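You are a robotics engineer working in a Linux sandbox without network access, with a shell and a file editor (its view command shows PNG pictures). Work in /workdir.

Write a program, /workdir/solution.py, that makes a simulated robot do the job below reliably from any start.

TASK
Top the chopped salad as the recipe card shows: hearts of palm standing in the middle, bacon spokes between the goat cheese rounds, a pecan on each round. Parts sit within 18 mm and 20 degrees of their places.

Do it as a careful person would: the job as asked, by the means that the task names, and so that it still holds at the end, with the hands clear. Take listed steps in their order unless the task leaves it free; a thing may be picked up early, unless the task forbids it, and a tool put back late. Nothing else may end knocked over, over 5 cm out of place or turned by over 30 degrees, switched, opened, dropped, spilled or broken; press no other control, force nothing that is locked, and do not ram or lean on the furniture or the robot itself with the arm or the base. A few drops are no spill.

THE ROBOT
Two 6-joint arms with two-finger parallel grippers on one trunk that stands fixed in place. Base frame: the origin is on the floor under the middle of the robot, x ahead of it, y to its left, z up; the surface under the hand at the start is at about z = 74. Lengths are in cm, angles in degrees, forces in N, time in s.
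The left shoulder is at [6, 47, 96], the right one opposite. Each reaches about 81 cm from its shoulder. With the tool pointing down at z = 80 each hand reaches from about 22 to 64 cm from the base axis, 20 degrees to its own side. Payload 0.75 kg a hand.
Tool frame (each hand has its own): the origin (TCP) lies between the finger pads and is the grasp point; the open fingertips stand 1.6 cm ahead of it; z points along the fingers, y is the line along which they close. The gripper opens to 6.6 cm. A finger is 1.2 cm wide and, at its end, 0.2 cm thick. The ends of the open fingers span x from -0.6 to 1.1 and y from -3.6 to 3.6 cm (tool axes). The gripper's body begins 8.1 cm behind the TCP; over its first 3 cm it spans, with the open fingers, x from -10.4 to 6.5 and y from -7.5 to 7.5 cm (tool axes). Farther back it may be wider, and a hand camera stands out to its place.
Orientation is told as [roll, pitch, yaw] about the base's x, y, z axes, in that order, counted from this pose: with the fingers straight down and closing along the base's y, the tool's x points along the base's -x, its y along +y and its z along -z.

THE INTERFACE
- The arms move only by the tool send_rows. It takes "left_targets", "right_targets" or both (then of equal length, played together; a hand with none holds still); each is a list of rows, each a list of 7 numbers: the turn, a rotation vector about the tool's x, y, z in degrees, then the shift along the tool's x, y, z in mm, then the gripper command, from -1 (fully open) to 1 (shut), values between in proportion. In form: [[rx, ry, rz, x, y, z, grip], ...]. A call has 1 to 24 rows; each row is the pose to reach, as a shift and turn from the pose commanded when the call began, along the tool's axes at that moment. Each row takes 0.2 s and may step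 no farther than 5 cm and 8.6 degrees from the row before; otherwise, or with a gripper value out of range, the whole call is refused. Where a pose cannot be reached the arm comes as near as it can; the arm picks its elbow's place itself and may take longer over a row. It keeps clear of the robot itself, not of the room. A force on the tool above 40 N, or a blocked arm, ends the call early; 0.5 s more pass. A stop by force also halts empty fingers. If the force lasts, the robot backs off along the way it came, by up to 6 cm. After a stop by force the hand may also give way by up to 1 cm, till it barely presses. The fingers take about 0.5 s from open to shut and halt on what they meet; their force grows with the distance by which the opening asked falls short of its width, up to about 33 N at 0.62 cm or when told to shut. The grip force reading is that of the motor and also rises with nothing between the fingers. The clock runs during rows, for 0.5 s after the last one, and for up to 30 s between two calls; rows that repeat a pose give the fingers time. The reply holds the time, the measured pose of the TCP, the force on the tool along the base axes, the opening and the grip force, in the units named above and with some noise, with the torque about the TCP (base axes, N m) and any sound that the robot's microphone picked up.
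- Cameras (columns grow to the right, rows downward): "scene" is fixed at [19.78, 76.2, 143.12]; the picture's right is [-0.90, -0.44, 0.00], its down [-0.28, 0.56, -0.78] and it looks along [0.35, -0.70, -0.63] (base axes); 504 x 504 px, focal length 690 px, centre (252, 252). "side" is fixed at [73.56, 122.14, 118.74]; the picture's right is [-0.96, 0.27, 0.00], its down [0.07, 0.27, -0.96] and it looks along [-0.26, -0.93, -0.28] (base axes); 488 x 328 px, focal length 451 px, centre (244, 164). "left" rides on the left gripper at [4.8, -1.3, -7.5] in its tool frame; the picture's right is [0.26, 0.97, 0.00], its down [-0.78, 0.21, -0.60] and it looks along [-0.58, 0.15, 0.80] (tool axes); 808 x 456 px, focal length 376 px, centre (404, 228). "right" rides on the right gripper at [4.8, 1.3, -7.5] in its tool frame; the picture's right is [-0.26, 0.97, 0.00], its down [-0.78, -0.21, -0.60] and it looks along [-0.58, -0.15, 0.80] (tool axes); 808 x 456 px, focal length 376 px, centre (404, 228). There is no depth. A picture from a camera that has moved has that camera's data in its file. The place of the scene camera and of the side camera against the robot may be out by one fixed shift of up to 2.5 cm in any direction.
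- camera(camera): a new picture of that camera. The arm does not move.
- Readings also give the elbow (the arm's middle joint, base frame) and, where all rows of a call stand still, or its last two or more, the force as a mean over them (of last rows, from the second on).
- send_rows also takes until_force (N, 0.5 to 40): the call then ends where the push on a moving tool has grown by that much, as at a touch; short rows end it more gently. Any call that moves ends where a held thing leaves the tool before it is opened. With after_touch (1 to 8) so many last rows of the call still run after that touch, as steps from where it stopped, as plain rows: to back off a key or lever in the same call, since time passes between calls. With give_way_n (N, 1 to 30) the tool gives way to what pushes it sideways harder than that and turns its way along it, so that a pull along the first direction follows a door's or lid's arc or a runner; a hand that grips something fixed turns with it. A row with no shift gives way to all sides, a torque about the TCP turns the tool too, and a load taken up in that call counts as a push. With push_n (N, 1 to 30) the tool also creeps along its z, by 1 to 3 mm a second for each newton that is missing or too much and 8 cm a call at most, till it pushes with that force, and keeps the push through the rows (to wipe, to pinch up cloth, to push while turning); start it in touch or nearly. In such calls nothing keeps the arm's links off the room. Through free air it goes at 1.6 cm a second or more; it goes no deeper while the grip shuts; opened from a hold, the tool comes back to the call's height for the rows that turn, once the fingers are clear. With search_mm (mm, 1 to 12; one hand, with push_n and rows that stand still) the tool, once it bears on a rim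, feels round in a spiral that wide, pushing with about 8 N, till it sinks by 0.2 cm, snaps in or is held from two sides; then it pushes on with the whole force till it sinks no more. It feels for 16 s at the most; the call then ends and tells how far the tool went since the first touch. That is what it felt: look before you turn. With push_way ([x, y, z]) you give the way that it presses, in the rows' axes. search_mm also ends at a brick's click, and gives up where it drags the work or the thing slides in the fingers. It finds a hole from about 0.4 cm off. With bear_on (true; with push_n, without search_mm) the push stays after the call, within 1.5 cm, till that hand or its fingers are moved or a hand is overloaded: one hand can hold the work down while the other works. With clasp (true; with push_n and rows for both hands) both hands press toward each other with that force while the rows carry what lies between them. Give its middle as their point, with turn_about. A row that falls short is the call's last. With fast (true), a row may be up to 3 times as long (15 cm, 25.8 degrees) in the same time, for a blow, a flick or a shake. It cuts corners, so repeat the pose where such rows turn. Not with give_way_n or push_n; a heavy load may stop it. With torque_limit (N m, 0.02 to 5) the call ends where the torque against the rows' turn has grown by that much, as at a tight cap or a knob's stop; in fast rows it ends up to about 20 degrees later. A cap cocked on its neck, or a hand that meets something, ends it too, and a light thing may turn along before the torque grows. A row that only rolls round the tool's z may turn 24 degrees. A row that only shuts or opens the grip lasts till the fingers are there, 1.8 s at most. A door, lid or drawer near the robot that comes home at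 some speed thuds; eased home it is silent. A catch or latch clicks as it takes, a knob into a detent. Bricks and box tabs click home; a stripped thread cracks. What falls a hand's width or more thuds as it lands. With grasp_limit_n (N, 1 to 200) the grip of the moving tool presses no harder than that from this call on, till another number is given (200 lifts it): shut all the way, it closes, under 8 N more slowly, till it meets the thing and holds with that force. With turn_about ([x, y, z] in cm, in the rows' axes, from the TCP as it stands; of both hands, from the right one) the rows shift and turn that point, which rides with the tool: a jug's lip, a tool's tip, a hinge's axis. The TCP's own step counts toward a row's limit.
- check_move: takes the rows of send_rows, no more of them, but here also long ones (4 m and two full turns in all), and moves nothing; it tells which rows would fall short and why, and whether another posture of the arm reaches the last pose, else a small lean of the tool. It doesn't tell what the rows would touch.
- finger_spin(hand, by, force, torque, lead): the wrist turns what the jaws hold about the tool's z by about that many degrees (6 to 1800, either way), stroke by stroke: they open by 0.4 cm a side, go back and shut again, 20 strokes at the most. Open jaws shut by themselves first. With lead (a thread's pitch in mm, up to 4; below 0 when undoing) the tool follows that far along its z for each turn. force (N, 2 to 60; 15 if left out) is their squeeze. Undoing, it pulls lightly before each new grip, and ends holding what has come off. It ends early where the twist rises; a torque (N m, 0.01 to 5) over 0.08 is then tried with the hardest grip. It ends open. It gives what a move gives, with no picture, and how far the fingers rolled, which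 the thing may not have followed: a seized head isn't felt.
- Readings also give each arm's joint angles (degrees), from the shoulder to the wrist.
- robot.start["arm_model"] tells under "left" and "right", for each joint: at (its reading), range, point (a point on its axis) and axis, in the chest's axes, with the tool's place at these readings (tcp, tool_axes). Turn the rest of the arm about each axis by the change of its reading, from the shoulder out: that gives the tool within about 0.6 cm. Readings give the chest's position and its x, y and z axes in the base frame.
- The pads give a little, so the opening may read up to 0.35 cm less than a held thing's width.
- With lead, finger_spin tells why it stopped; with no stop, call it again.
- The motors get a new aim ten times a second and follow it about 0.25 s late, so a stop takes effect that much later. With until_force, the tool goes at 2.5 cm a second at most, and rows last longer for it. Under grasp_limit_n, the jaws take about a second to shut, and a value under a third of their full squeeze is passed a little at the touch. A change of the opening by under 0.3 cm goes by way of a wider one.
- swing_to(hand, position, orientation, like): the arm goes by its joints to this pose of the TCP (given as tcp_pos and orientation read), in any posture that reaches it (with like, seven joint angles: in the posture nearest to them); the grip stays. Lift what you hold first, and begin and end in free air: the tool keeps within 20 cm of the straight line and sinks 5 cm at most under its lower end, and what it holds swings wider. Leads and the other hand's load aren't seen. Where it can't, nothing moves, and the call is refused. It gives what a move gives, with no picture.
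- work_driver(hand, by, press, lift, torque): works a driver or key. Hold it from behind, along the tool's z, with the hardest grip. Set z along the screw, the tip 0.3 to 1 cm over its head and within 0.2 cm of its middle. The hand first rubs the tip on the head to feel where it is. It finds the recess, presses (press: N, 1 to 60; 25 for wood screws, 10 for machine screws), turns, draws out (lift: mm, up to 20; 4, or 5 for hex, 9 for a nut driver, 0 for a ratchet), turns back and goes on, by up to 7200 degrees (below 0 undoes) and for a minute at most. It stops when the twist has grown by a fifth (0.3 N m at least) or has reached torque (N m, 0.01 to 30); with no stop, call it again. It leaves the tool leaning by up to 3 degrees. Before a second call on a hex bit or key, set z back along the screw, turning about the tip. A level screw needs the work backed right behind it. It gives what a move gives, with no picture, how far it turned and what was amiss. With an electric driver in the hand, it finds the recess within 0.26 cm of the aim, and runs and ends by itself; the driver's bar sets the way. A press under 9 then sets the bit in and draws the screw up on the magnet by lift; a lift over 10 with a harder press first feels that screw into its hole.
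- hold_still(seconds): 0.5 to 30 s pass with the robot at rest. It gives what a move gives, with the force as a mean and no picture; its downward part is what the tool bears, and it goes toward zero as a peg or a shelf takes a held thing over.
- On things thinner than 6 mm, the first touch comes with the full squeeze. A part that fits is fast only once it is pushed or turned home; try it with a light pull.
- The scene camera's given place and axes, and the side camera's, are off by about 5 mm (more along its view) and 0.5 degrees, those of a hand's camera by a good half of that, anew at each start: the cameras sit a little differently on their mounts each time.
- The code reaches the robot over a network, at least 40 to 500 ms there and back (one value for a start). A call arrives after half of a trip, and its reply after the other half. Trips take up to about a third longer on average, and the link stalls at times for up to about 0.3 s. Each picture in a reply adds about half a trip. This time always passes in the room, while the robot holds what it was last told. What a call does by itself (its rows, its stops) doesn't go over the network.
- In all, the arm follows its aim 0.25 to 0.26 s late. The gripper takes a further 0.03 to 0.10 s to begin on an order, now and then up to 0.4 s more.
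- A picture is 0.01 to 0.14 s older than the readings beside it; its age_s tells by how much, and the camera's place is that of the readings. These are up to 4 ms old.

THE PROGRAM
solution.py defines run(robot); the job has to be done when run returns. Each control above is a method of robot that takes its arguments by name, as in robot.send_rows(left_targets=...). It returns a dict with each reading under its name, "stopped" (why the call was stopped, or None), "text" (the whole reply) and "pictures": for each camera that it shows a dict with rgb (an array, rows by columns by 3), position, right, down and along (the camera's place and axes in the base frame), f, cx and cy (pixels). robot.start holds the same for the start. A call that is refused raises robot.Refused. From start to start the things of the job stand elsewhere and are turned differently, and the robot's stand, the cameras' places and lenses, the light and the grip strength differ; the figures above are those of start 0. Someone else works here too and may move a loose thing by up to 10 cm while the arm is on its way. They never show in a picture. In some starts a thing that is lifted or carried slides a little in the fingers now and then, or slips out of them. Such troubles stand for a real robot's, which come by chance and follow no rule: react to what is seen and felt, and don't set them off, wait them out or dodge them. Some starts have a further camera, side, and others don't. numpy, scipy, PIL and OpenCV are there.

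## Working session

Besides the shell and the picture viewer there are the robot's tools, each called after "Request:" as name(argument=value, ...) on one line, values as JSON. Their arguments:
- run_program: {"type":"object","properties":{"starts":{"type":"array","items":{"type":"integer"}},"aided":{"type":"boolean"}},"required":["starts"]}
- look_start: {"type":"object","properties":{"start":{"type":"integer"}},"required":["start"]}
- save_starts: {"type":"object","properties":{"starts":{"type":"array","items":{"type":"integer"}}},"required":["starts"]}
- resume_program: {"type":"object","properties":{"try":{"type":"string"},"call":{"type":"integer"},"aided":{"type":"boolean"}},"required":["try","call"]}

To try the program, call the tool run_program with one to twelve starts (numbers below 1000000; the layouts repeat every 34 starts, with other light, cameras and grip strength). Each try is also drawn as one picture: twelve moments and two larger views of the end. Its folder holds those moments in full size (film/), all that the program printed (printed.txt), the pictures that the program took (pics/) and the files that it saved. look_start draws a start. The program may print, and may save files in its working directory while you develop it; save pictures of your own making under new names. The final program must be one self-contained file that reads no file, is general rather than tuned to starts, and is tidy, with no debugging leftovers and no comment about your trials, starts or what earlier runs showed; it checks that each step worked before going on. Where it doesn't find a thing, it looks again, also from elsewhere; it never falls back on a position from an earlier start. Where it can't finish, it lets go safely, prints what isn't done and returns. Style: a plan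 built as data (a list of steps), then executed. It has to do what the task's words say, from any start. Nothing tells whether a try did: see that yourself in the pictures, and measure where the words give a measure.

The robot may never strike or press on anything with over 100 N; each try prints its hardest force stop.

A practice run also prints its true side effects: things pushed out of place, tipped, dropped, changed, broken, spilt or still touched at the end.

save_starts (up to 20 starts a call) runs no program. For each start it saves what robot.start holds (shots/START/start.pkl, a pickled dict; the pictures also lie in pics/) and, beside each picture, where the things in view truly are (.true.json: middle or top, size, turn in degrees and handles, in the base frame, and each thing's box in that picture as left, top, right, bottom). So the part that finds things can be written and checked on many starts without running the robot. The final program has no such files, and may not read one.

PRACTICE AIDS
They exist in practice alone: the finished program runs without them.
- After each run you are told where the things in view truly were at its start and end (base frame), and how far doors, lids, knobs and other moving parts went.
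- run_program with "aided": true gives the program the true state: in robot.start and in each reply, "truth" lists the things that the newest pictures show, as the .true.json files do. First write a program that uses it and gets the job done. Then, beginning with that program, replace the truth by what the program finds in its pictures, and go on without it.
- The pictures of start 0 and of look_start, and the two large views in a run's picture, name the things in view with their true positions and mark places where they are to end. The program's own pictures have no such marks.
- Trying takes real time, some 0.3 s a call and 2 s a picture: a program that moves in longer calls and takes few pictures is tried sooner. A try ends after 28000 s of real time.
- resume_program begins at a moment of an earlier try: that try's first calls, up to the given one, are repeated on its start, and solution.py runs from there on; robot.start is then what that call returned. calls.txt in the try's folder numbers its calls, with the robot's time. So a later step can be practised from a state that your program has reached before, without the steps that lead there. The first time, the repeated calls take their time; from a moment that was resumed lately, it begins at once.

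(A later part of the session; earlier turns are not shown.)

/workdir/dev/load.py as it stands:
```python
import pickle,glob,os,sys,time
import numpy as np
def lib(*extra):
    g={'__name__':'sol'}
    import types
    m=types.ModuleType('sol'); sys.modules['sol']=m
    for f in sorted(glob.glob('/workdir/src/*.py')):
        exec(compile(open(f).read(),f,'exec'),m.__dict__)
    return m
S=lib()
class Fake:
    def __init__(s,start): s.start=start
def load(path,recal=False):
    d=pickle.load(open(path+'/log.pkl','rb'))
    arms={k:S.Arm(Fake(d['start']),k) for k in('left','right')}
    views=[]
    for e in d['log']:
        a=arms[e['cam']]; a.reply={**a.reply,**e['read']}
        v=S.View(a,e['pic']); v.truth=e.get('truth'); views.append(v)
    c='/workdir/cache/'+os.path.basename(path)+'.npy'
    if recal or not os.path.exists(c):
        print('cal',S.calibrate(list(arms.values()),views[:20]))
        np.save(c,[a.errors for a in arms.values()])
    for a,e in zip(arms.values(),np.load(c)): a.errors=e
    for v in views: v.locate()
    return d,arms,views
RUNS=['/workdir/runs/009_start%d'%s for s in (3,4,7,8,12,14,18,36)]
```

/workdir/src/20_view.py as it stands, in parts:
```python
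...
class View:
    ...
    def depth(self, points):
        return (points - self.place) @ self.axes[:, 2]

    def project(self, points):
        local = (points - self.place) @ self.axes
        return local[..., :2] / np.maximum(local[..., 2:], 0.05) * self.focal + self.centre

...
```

View /workdir/dev/m1.png

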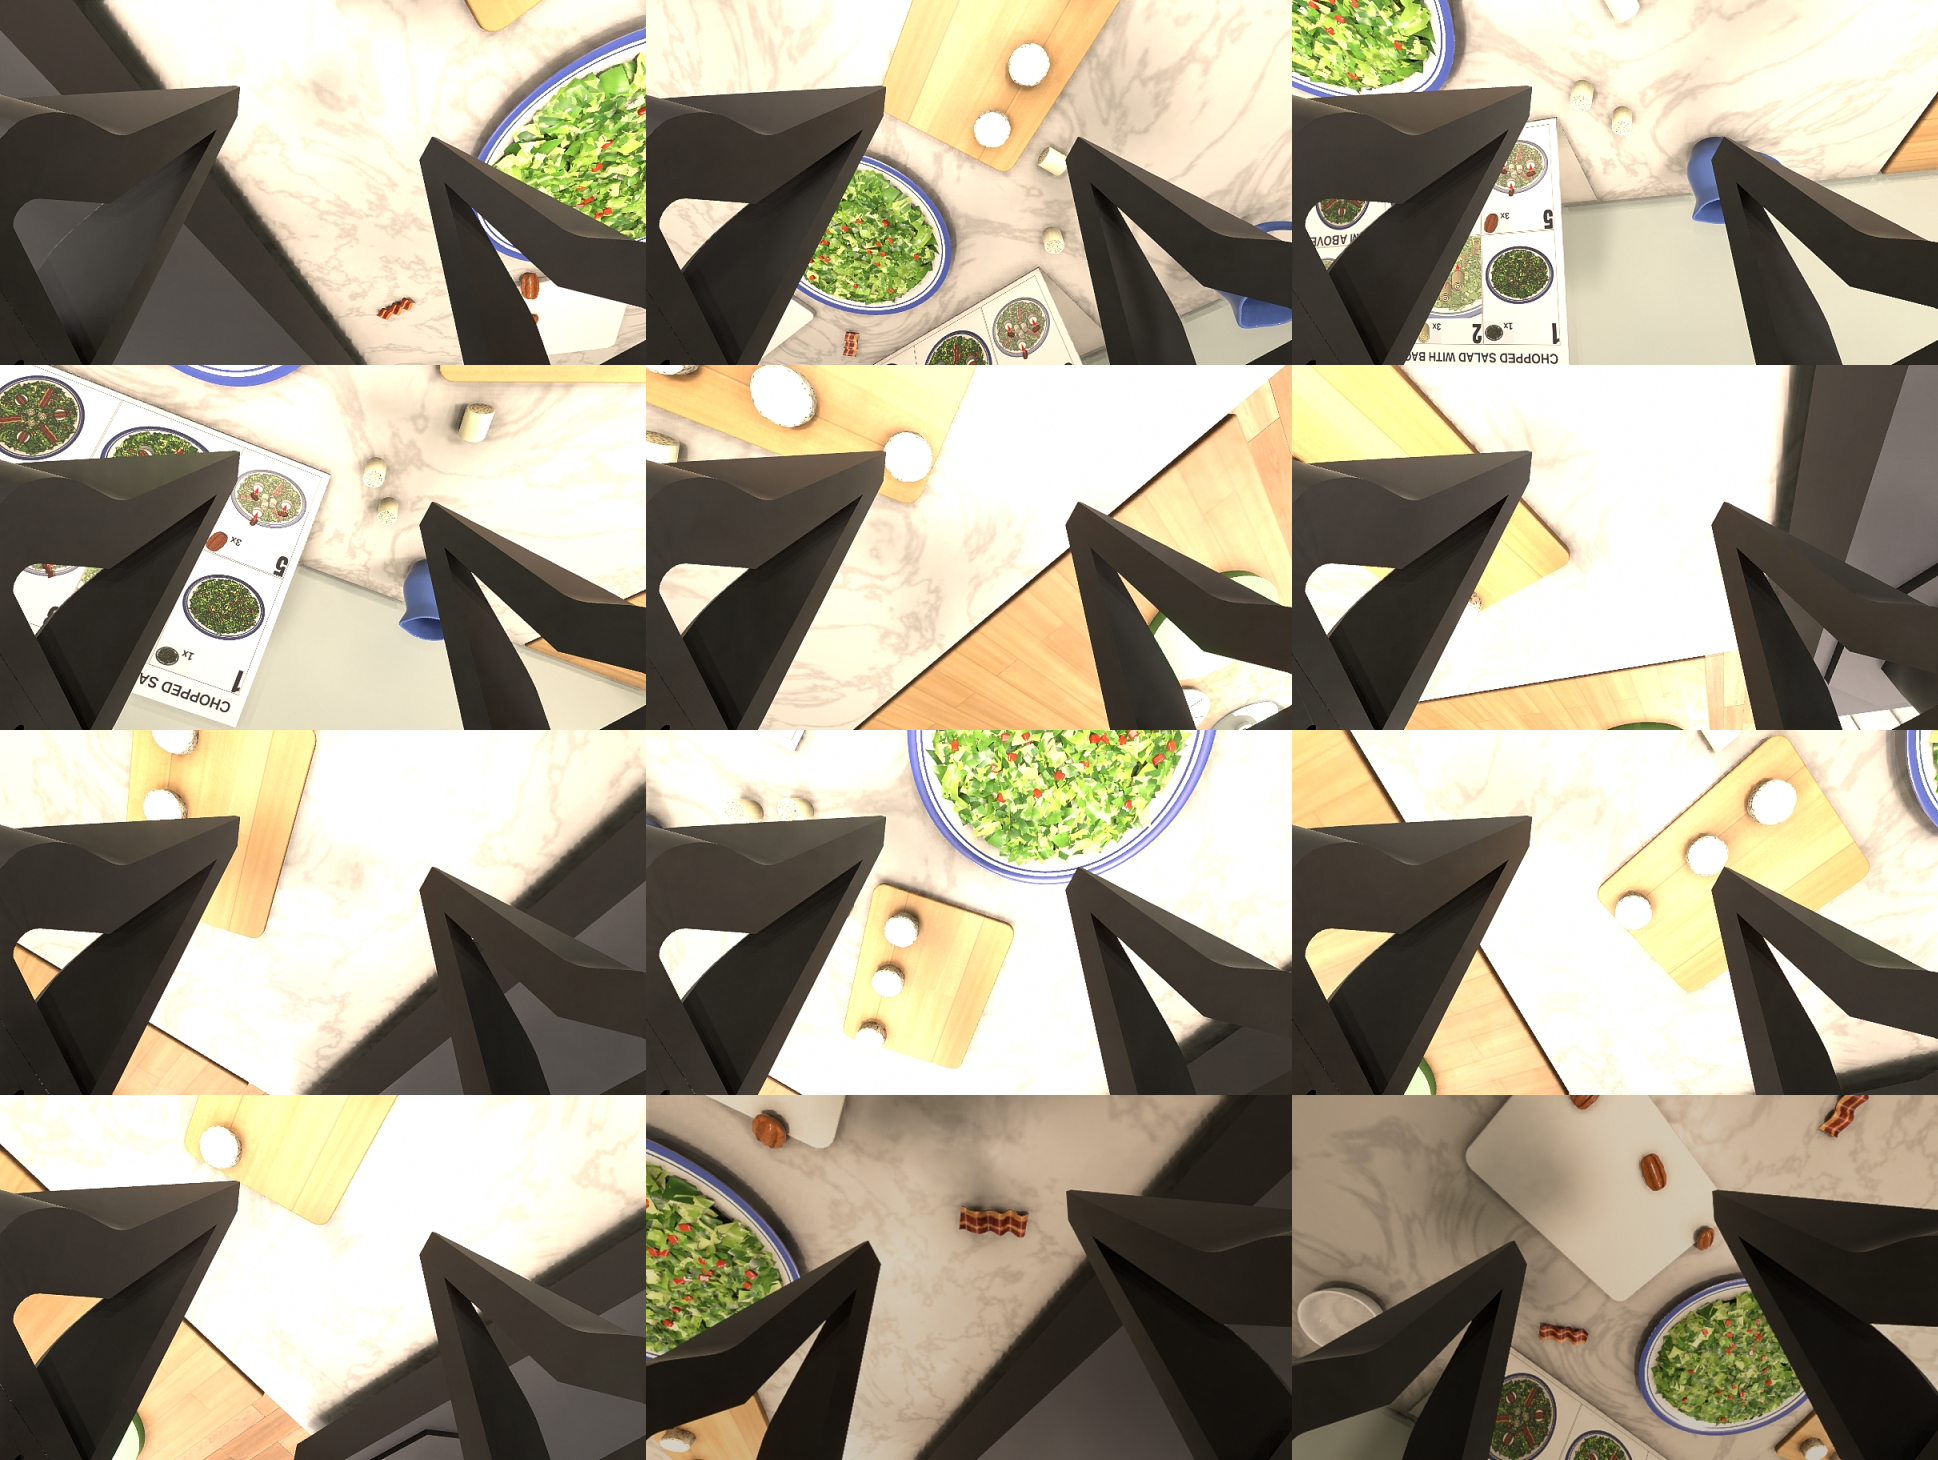

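```bash
cd /workdir/dev; cat > ex.py <<'E'
from load import *
for s in range(40):
    d=pickle.load(open(f'../shots/{s}/start.pkl','rb'))
    print(s,end=': ')
    for c in('left','right','scene'):
        im=d['pictures'][c]['rgb']; print(c[0],'%3d %3d %.2f'%(im.mean(),np.percentile(im.mean(2),80),(im.min(2)>248).mean()),end=' | ')
    if s%2: print()
for r in RUNS:
    d,arms,views=load(r)
    print(r[-3:],' '.join('%d/%d'%(v.rgb.mean(),np.percentile(v.rgb.mean(2),80)) for v in views[:24]))
E
python3 ex.py
```

```text
0: l 117 182 0.00 | r 130 189 0.00 | s 134 165 0.00 | 1: l 117 182 0.00 | r 129 192 0.00 | s 127 171 0.00 | 
2: l 122 195 0.00 | r 135 198 0.00 | s 138 192 0.00 | 3: l 113 169 0.00 | r 144 211 0.02 | s 151 209 0.00 | 
4: l 138 211 0.00 | r 132 195 0.00 | s 163 211 0.00 | 5: l 108 166 0.00 | r 120 175 0.00 | s 144 200 0.00 | 
6: l 150 223 0.01 | r 146 213 0.00 | s 145 196 0.00 | 7: l 116 176 0.00 | r 140 203 0.00 | s 132 181 0.00 | 
8: l 158 246 0.12 | r 110 162 0.00 | s 127 169 0.00 | 9: l 144 222 0.01 | r 135 205 0.00 | s 149 197 0.00 | 
10: l 145 219 0.00 | r 139 207 0.01 | s 165 230 0.02 | 11: l 147 228 0.01 | r 133 194 0.00 | s 155 227 0.01 | 
12: l 153 236 0.05 | r 151 213 0.01 | s 170 225 0.03 | 13: l 130 202 0.00 | r 127 187 0.00 | s 133 180 0.00 | 
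14: l 147 222 0.01 | r 121 171 0.00 | s 130 159 0.00 | 15: l 128 200 0.00 | r 133 192 0.00 | s 132 183 0.00 | 
16: l 144 218 0.00 | r 127 191 0.00 | s 151 216 0.00 | 17: l 136 211 0.00 | r 152 222 0.02 | s 144 202 0.00 | 
18: l 135 206 0.00 | r 143 211 0.01 | s 153 217 0.01 | 19: l 144 220 0.01 | r 119 174 0.00 | s 152 207 0.00 | 
20: l 120 183 0.00 | r 157 235 0.04 | s 144 194 0.00 | 21: l 131 209 0.00 | r 127 185 0.00 | s 124 167 0.00 | 
22: l 114 173 0.00 | r 128 197 0.00 | s 146 200 0.00 | 23: l 111 176 0.00 | r 126 184 0.00 | s 143 192 0.00 | 
24: l 113 176 0.00 | r 143 208 0.00 | s 154 220 0.01 | 25: l  98 158 0.00 | r 126 186 0.00 | s 128 166 0.00 | 
26: l 133 208 0.00 | r 148 221 0.00 | s 145 184 0.00 | 27: l 126 196 0.00 | r 153 228 0.02 | s 140 186 0.00 | 
28: l 130 201 0.00 | r 137 198 0.00 | s 145 199 0.00 | 29: l 119 190 0.00 | r 162 242 0.12 | s 160 211 0.00 | 
30: l 121 182 0.00 | r 113 163 0.00 | s 122 178 0.00 | 31: l 144 223 0.00 | r 153 220 0.07 | s 153 213 0.00 | 
32: l 146 228 0.01 | r 135 197 0.01 | s 138 195 0.00 | 33: l 133 203 0.00 | r 150 216 0.00 | s 155 212 0.00 | 
34: l 134 200 0.00 | r 132 190 0.00 | s 140 184 0.00 | 35: l 159 234 0.00 | r 129 187 0.00 | s 135 177 0.00 | 
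36: l 122 189 0.00 | r 124 184 0.00 | s 153 214 0.00 | 37: l 136 204 0.00 | r 156 226 0.04 | s 143 194 0.00 | 
38: l 125 192 0.00 | r 125 180 0.00 | s 155 210 0.00 | 39: l 160 244 0.09 | r 127 183 0.00 | s 128 159 0.00 | 
rt3 92/156 109/159 112/166 122/185 141/198 100/164 115/183 104/160 128/183 115/176 125/216 140/230 115/169 121/174 125/177 110/177 131/209 144/217 128/188 123/195 108/165 111/159 128/184 101/153
rt4 135/217 140/200 138/201 137/199 158/225 145/228 145/225 150/227 153/221 152/231 129/218 134/209 116/164 130/180 138/188 113/176 116/182 134/201 132/194 128/198 155/216 115/192 155/219 138/200
rt7 105/185 138/197 125/182 131/192 152/214 118/195 126/204 125/193 137/198 135/215 118/206 126/196 122/177 128/187 116/162 107/173 140/226 119/182 133/202 116/191 127/200 124/185 123/182 138/198
rt8 143/246 159/236 165/246 167/251 173/251 158/254 156/252 170/254 176/253 160/254 96/171 106/169 89/133 106/162 95/128 90/141 109/180 105/167 110/176 94/155 161/237 163/242 170/245 164/242
t12 129/215 155/225 165/241 151/224 145/212 151/248 155/249 157/241 168/242 154/239 124/214 127/199 112/158 131/182 114/158 108/172 135/213 142/213 132/188 129/195 151/214 148/219 158/228 161/244
t14 125/205 150/217 156/227 141/207 175/247 137/226 150/242 150/231 157/232 157/245 103/175 111/170 109/159 120/177 110/156 97/150 105/163 121/179 113/162 112/169 139/213 141/206 149/218 153/210
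t18 109/187 132/189 139/202 133/195 141/201 137/227 137/221 128/193 141/209 129/207 115/200 124/200 113/163 129/188 123/167 110/179 130/207 120/197 130/202 126/210 140/200 141/207 117/178 155/225
t36 112/195 144/211 129/193 124/186 140/199 134/222 134/212 137/212 156/225 148/228 111/195 119/188 105/156 118/174 100/145 99/165 118/201 127/193 121/189 110/187 140/210 120/198 138/207 144/206
```

```bash
cd /workdir/dev; cat > big.py <<'E'
from load import *
import cv2
def crop(v,c,px=30,half=4.2):
    p=v.project(c); sc=v.focal/v.depth(c); n=int(2*half*px)
    k=px/sc; M=np.array([[k,0,n/2-k*p[0]],[0,k,n/2-k*p[1]]])
    return cv2.warpAffine(v.rgb[:,:,::-1],M,(n,n),flags=cv2.INTER_CUBIC)
if __name__=='__main__':
    out=[]
    for r,ids in ((0,(22,23,28,29,31,24)),(1,(26,27,28,29,30,22)),(4,(21,22,23,28,27,30)),(5,(25,26,30,31,32,20))):
        d,arms,views=load(RUNS[r]); row=[]
        for i in ids:
            v=views[i]; ts=[t for t in v.truth if t['size'][0]<7]
            t=min(ts,key=lambda t:np.linalg.norm(np.cross(np.array(t['centre'])-v.tip,v.tool[:,2])))
            row.append(crop(v,np.array(t['centre']),38))
        out.append(np.hstack(row))
    cv2.imwrite('m1.png',np.vstack(out))
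E
python3 big.py
```

```text
(no output)
```

View /workdir/dev/m1.png

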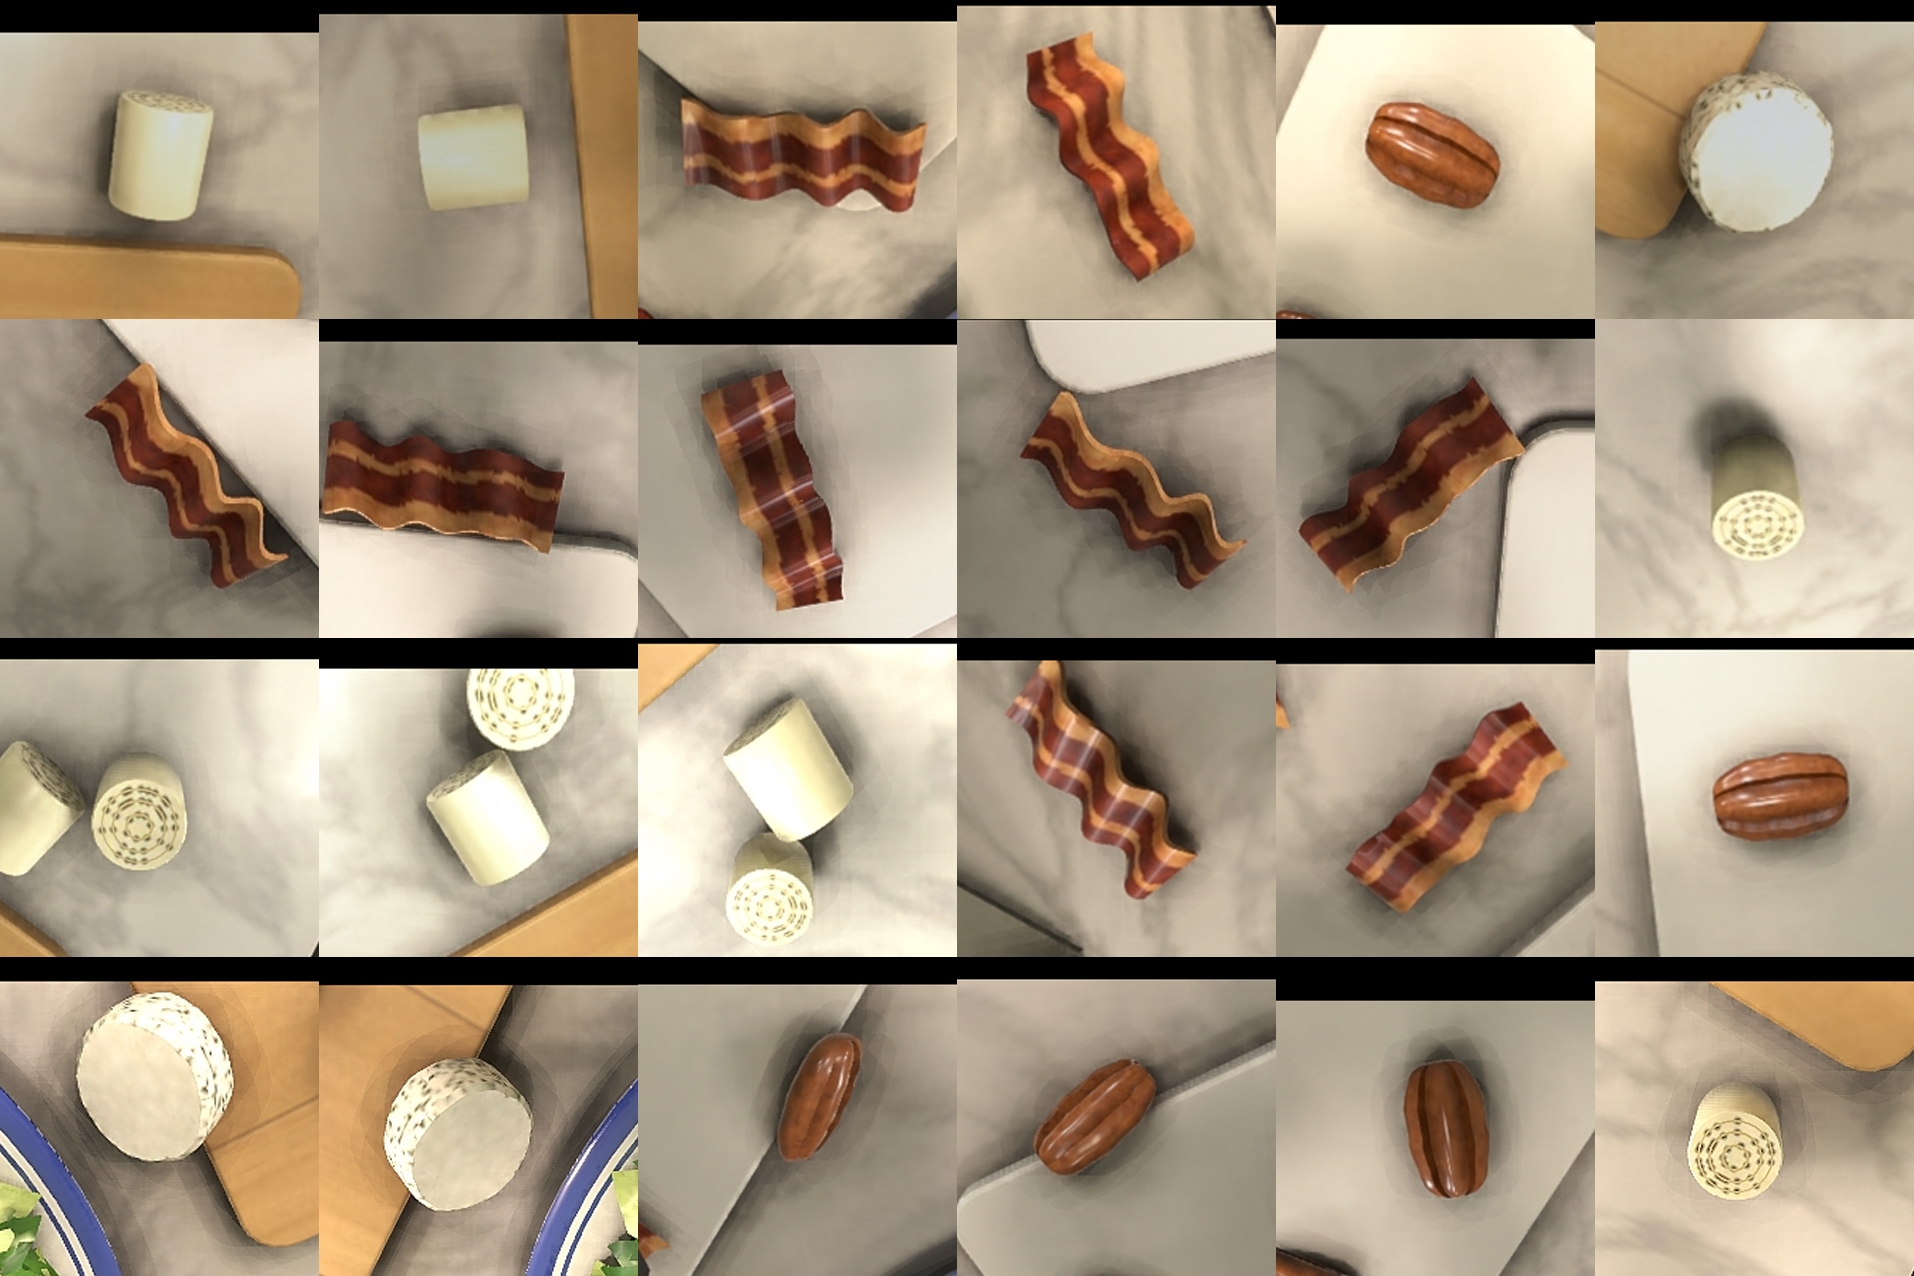

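```bash
cd /workdir/dev; cat card3.py; python3 -c "
from PIL import Image
for f in ('c1.png','c2.png'): print(Image.open(f).size)"
```

```text
import cv2,numpy as np,json,pickle
from scipy.optimize import least_squares
np.set_printoptions(precision=2,suppress=True,linewidth=200)
im=cv2.imread('dev/c1.png')[:,:910]
f=cv2.GaussianBlur(im,(0,0),1.5).astype(float)
# outer rim edge by rays
pts=[]
for a in np.radians(np.arange(0,360,3)):
    r=np.arange(270,380,.5); x=422+r*np.cos(a); y=525+r*np.sin(a)
    if y.max()>858 or (x[-1]<270 and y[-1]<500): continue
    v=cv2.remap(f.astype(np.float32),x[None].astype(np.float32),y[None].astype(np.float32),1)[0].sum(1)
    i=np.nonzero(v<450)[0][-1]; pts.append((x[i],y[i]))
pts=np.array(pts)
ch=np.array([(417,339),(270,595),(551,604)]); pa=np.array([(412,460),(369,535),(449,537)])
bi=np.array([(338,462),(406,607)]); bo=np.array([(402,775),(617,384)])
def H(x,p):
    q=(p-[422,525])/24.; d=1+q@x[6:8]; return (q@x[:4].reshape(2,2).T+x[4:6])/d[:,None]
def pol(r,a): a=np.radians(a); return np.c_[r*np.cos(a),r*np.sin(a)]
def res(x):
    return np.r_[np.linalg.norm(H(x,pts),axis=1)-13.3,(H(x,ch)-pol(x[8],[0,120,240])).ravel(),(H(x,pa)-pol(x[9],[0,120,240])).ravel(),(H(x,bi)-pol(x[10],[60,180])).ravel(),(H(x,bo)-pol(x[11],[180,300])).ravel()]
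r=least_squares(res,[0,-1,-1,0,0,0,0,0,7,2,3.5,10]); x=r.x
print(x,np.abs(r.fun).max(),r.fun[-20:])
tom=np.array([(567,350),(477,372),(371,396),(458,414),(355,453),(459,465),(205,508),(330,507),(340,560),(329,570),(616,541),(220,614),(216,648),(269,654),(302,641),(372,628),(354,675),(335,719)])
print(H(x,tom).round(1).tolist())
# rectified real salads
ims=[]
for s in (0,1,2,3,5,8,13,20):
    d=pickle.load(open(f'shots/{s}/start.pkl','rb')); p=d['pictures']['scene']
    t=[t for t in json.load(open(f'shots/{s}/pics/000_scene.true.json'))['things'] if t['name']=='salad plate'][0]
    a=np.radians(t['yaw']+90); g=np.linspace(15,-15,400); Y,X=np.meshgrid(g,g)
    P=np.stack([t['centre'][0]+X*np.cos(a)-Y*np.sin(a),t['centre'][1]+X*np.sin(a)+Y*np.cos(a),X*0+76.3],-1)-p['position']
    u=P@p['right']/(P@p['along'])*p['f']+p['cx']; v=P@p['down']/(P@p['along'])*p['f']+p['cy']
    o=cv2.remap(p['rgb'][:,:,::-1],u.astype(np.float32),v.astype(np.float32),cv2.INTER_CUBIC)
    for q in H(x,tom): cv2.circle(o,(int(200-q[1]*400/30),int(200-q[0]*400/30)),8,(255,0,255),1)
    ims.append(o)
cv2.imwrite('dev/c2.png',np.vstack([np.hstack(ims[:4]),np.hstack(ims[4:])]))
(1616, 1368)
(1600, 800)
```

View /workdir/dev/c2.png

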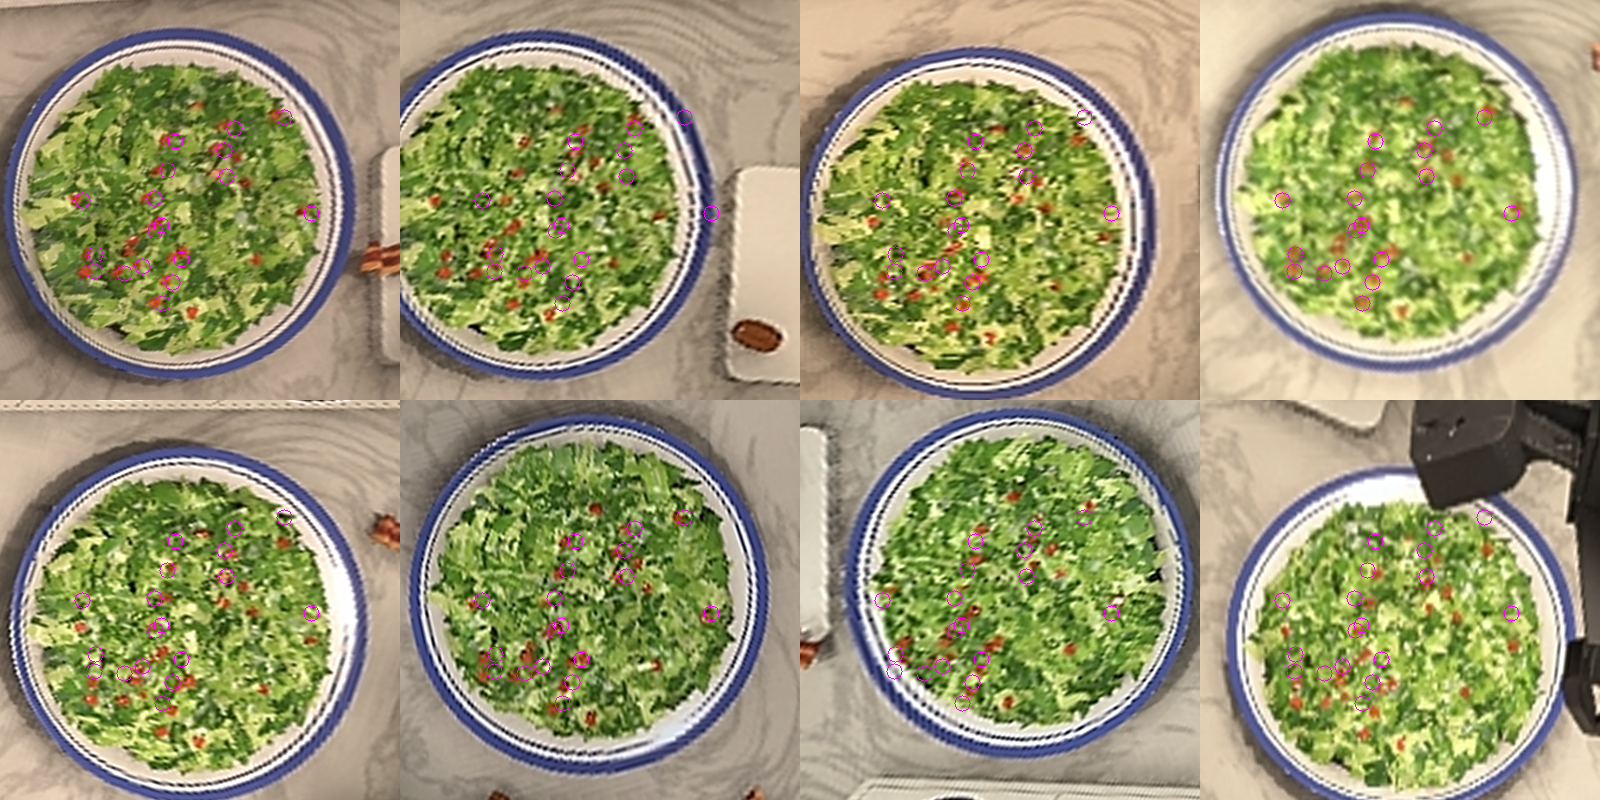

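```bash
cd /workdir/dev; python3 -c "
import cv2
im=cv2.imread('c1.png'); cv2.imwrite('m1.png',cv2.resize(im[170:870,80:780],None,fx=1.5,fy=1.5,interpolation=cv2.INTER_CUBIC))"
```

```text
(no output)
```

View /workdir/dev/m1.png

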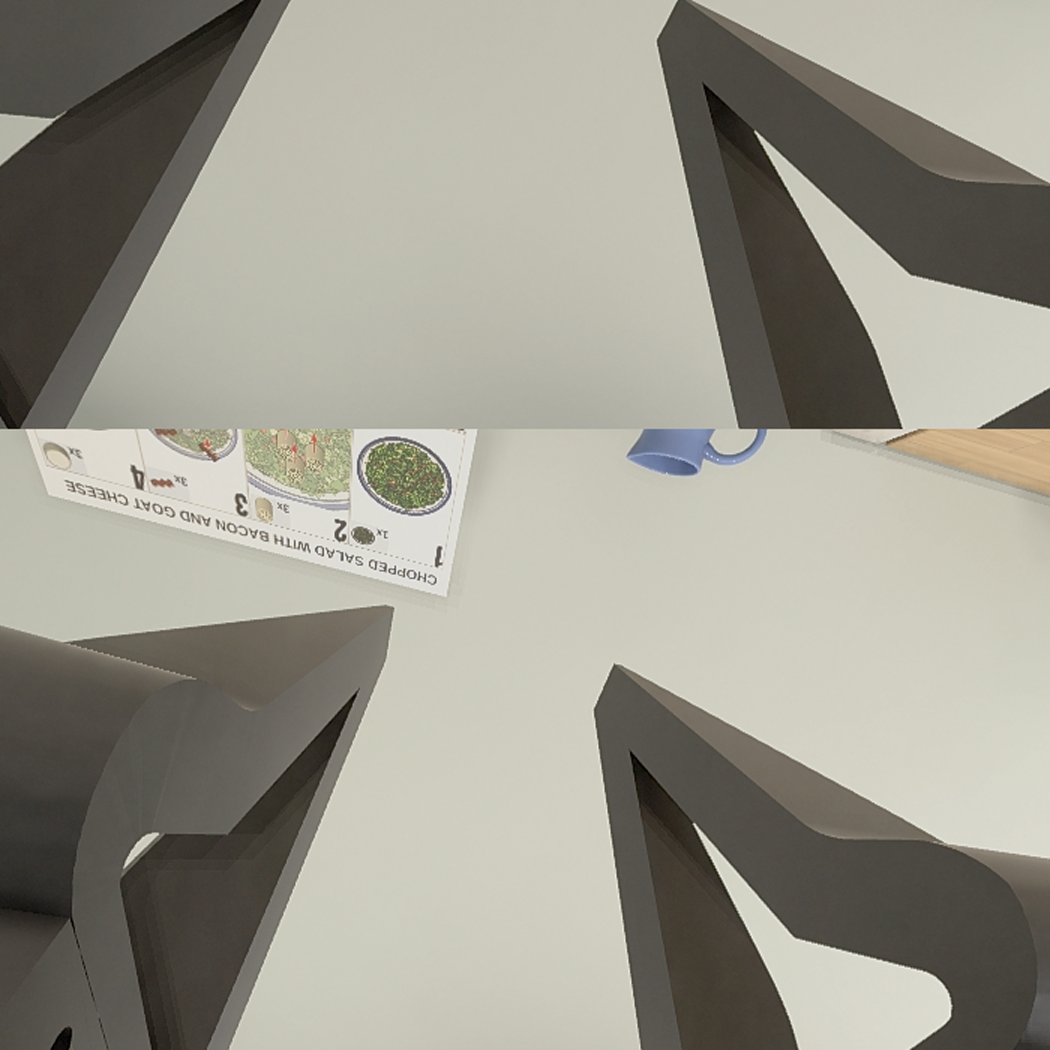

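```bash
cd /workdir; cat dev/card2.py | head -30; ls runs/004_start0 runs/004_start0/pics runs/005_start0/pics runs/002_start1 | head -80
```

```text
import cv2,numpy as np,json
from scipy.optimize import least_squares
out=[]
for n in ('006','008','010'):
    im=cv2.imread(f'runs/005_start0/pics/{n}_right.png'); c=json.load(open(f'runs/005_start0/pics/{n}_right.json'))
    f=im.astype(float); m=((f[...,0]-f[...,2])>14)&((f[...,0]-f[...,1])>12)&(f.sum(2)<330)
    k,lab,st,ce=cv2.connectedComponentsWithStats(cv2.dilate(m.astype(np.uint8),np.ones((5,5))))
    o=[i for i in np.argsort(-st[:,4]) if i][:4]
    print(n,[(st[i].tolist()) for i in o])
cv2.imwrite('dev/c1.png',np.hstack([cv2.resize(cv2.imread('runs/005_start0/pics/008_right.png')[::-1,::-1][210:456,210:470],None,fx=3.5,fy=3.5,interpolation=cv2.INTER_CUBIC),cv2.resize(cv2.imread('runs/005_start0/pics/006_right.png')[::-1,::-1][180:426,250:510],None,fx=3.5,fy=3.5,interpolation=cv2.INTER_CUBIC)]))
runs/002_start1:
pics

runs/004_start0:
calls.txt
film
film.png
pics
printed.txt
solution.py

runs/004_start0/pics:
000_left.json
000_left.png
000_right.json
000_right.png
000_scene.json
000_scene.png
000_side.json
000_side.png
003_left.json
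003_left.png
006_left.json
006_left.png
008_left.json
008_left.png
010_left.json
010_left.png
013_left.json
013_left.png

runs/005_start0/pics:
000_left.json
000_left.png
000_right.json
000_right.png
000_scene.json
000_scene.png
000_side.json
000_side.png
003_right.json
003_right.png
006_right.json
006_right.png
008_right.json
008_right.png
010_right.json
010_right.png
013_right.json
013_right.png
015_right.json
015_right.png
016_side.json
016_side.png
017_scene.json
017_scene.png
```

```bash
cd /workdir; python3 -c "
import cv2,numpy as np
cv2.imwrite('dev/card.png',np.hstack([cv2.resize(cv2.imread('runs/005_start0/pics/008_right.png')[::-1,::-1][210:456,210:470],None,fx=3.5,fy=3.5,interpolation=cv2.INTER_CUBIC),cv2.resize(cv2.imread('runs/005_start0/pics/006_right.png')[::-1,::-1][180:426,250:510],None,fx=3.5,fy=3.5,interpolation=cv2.INTER_CUBIC)]))"
```

```text
(no output)
```

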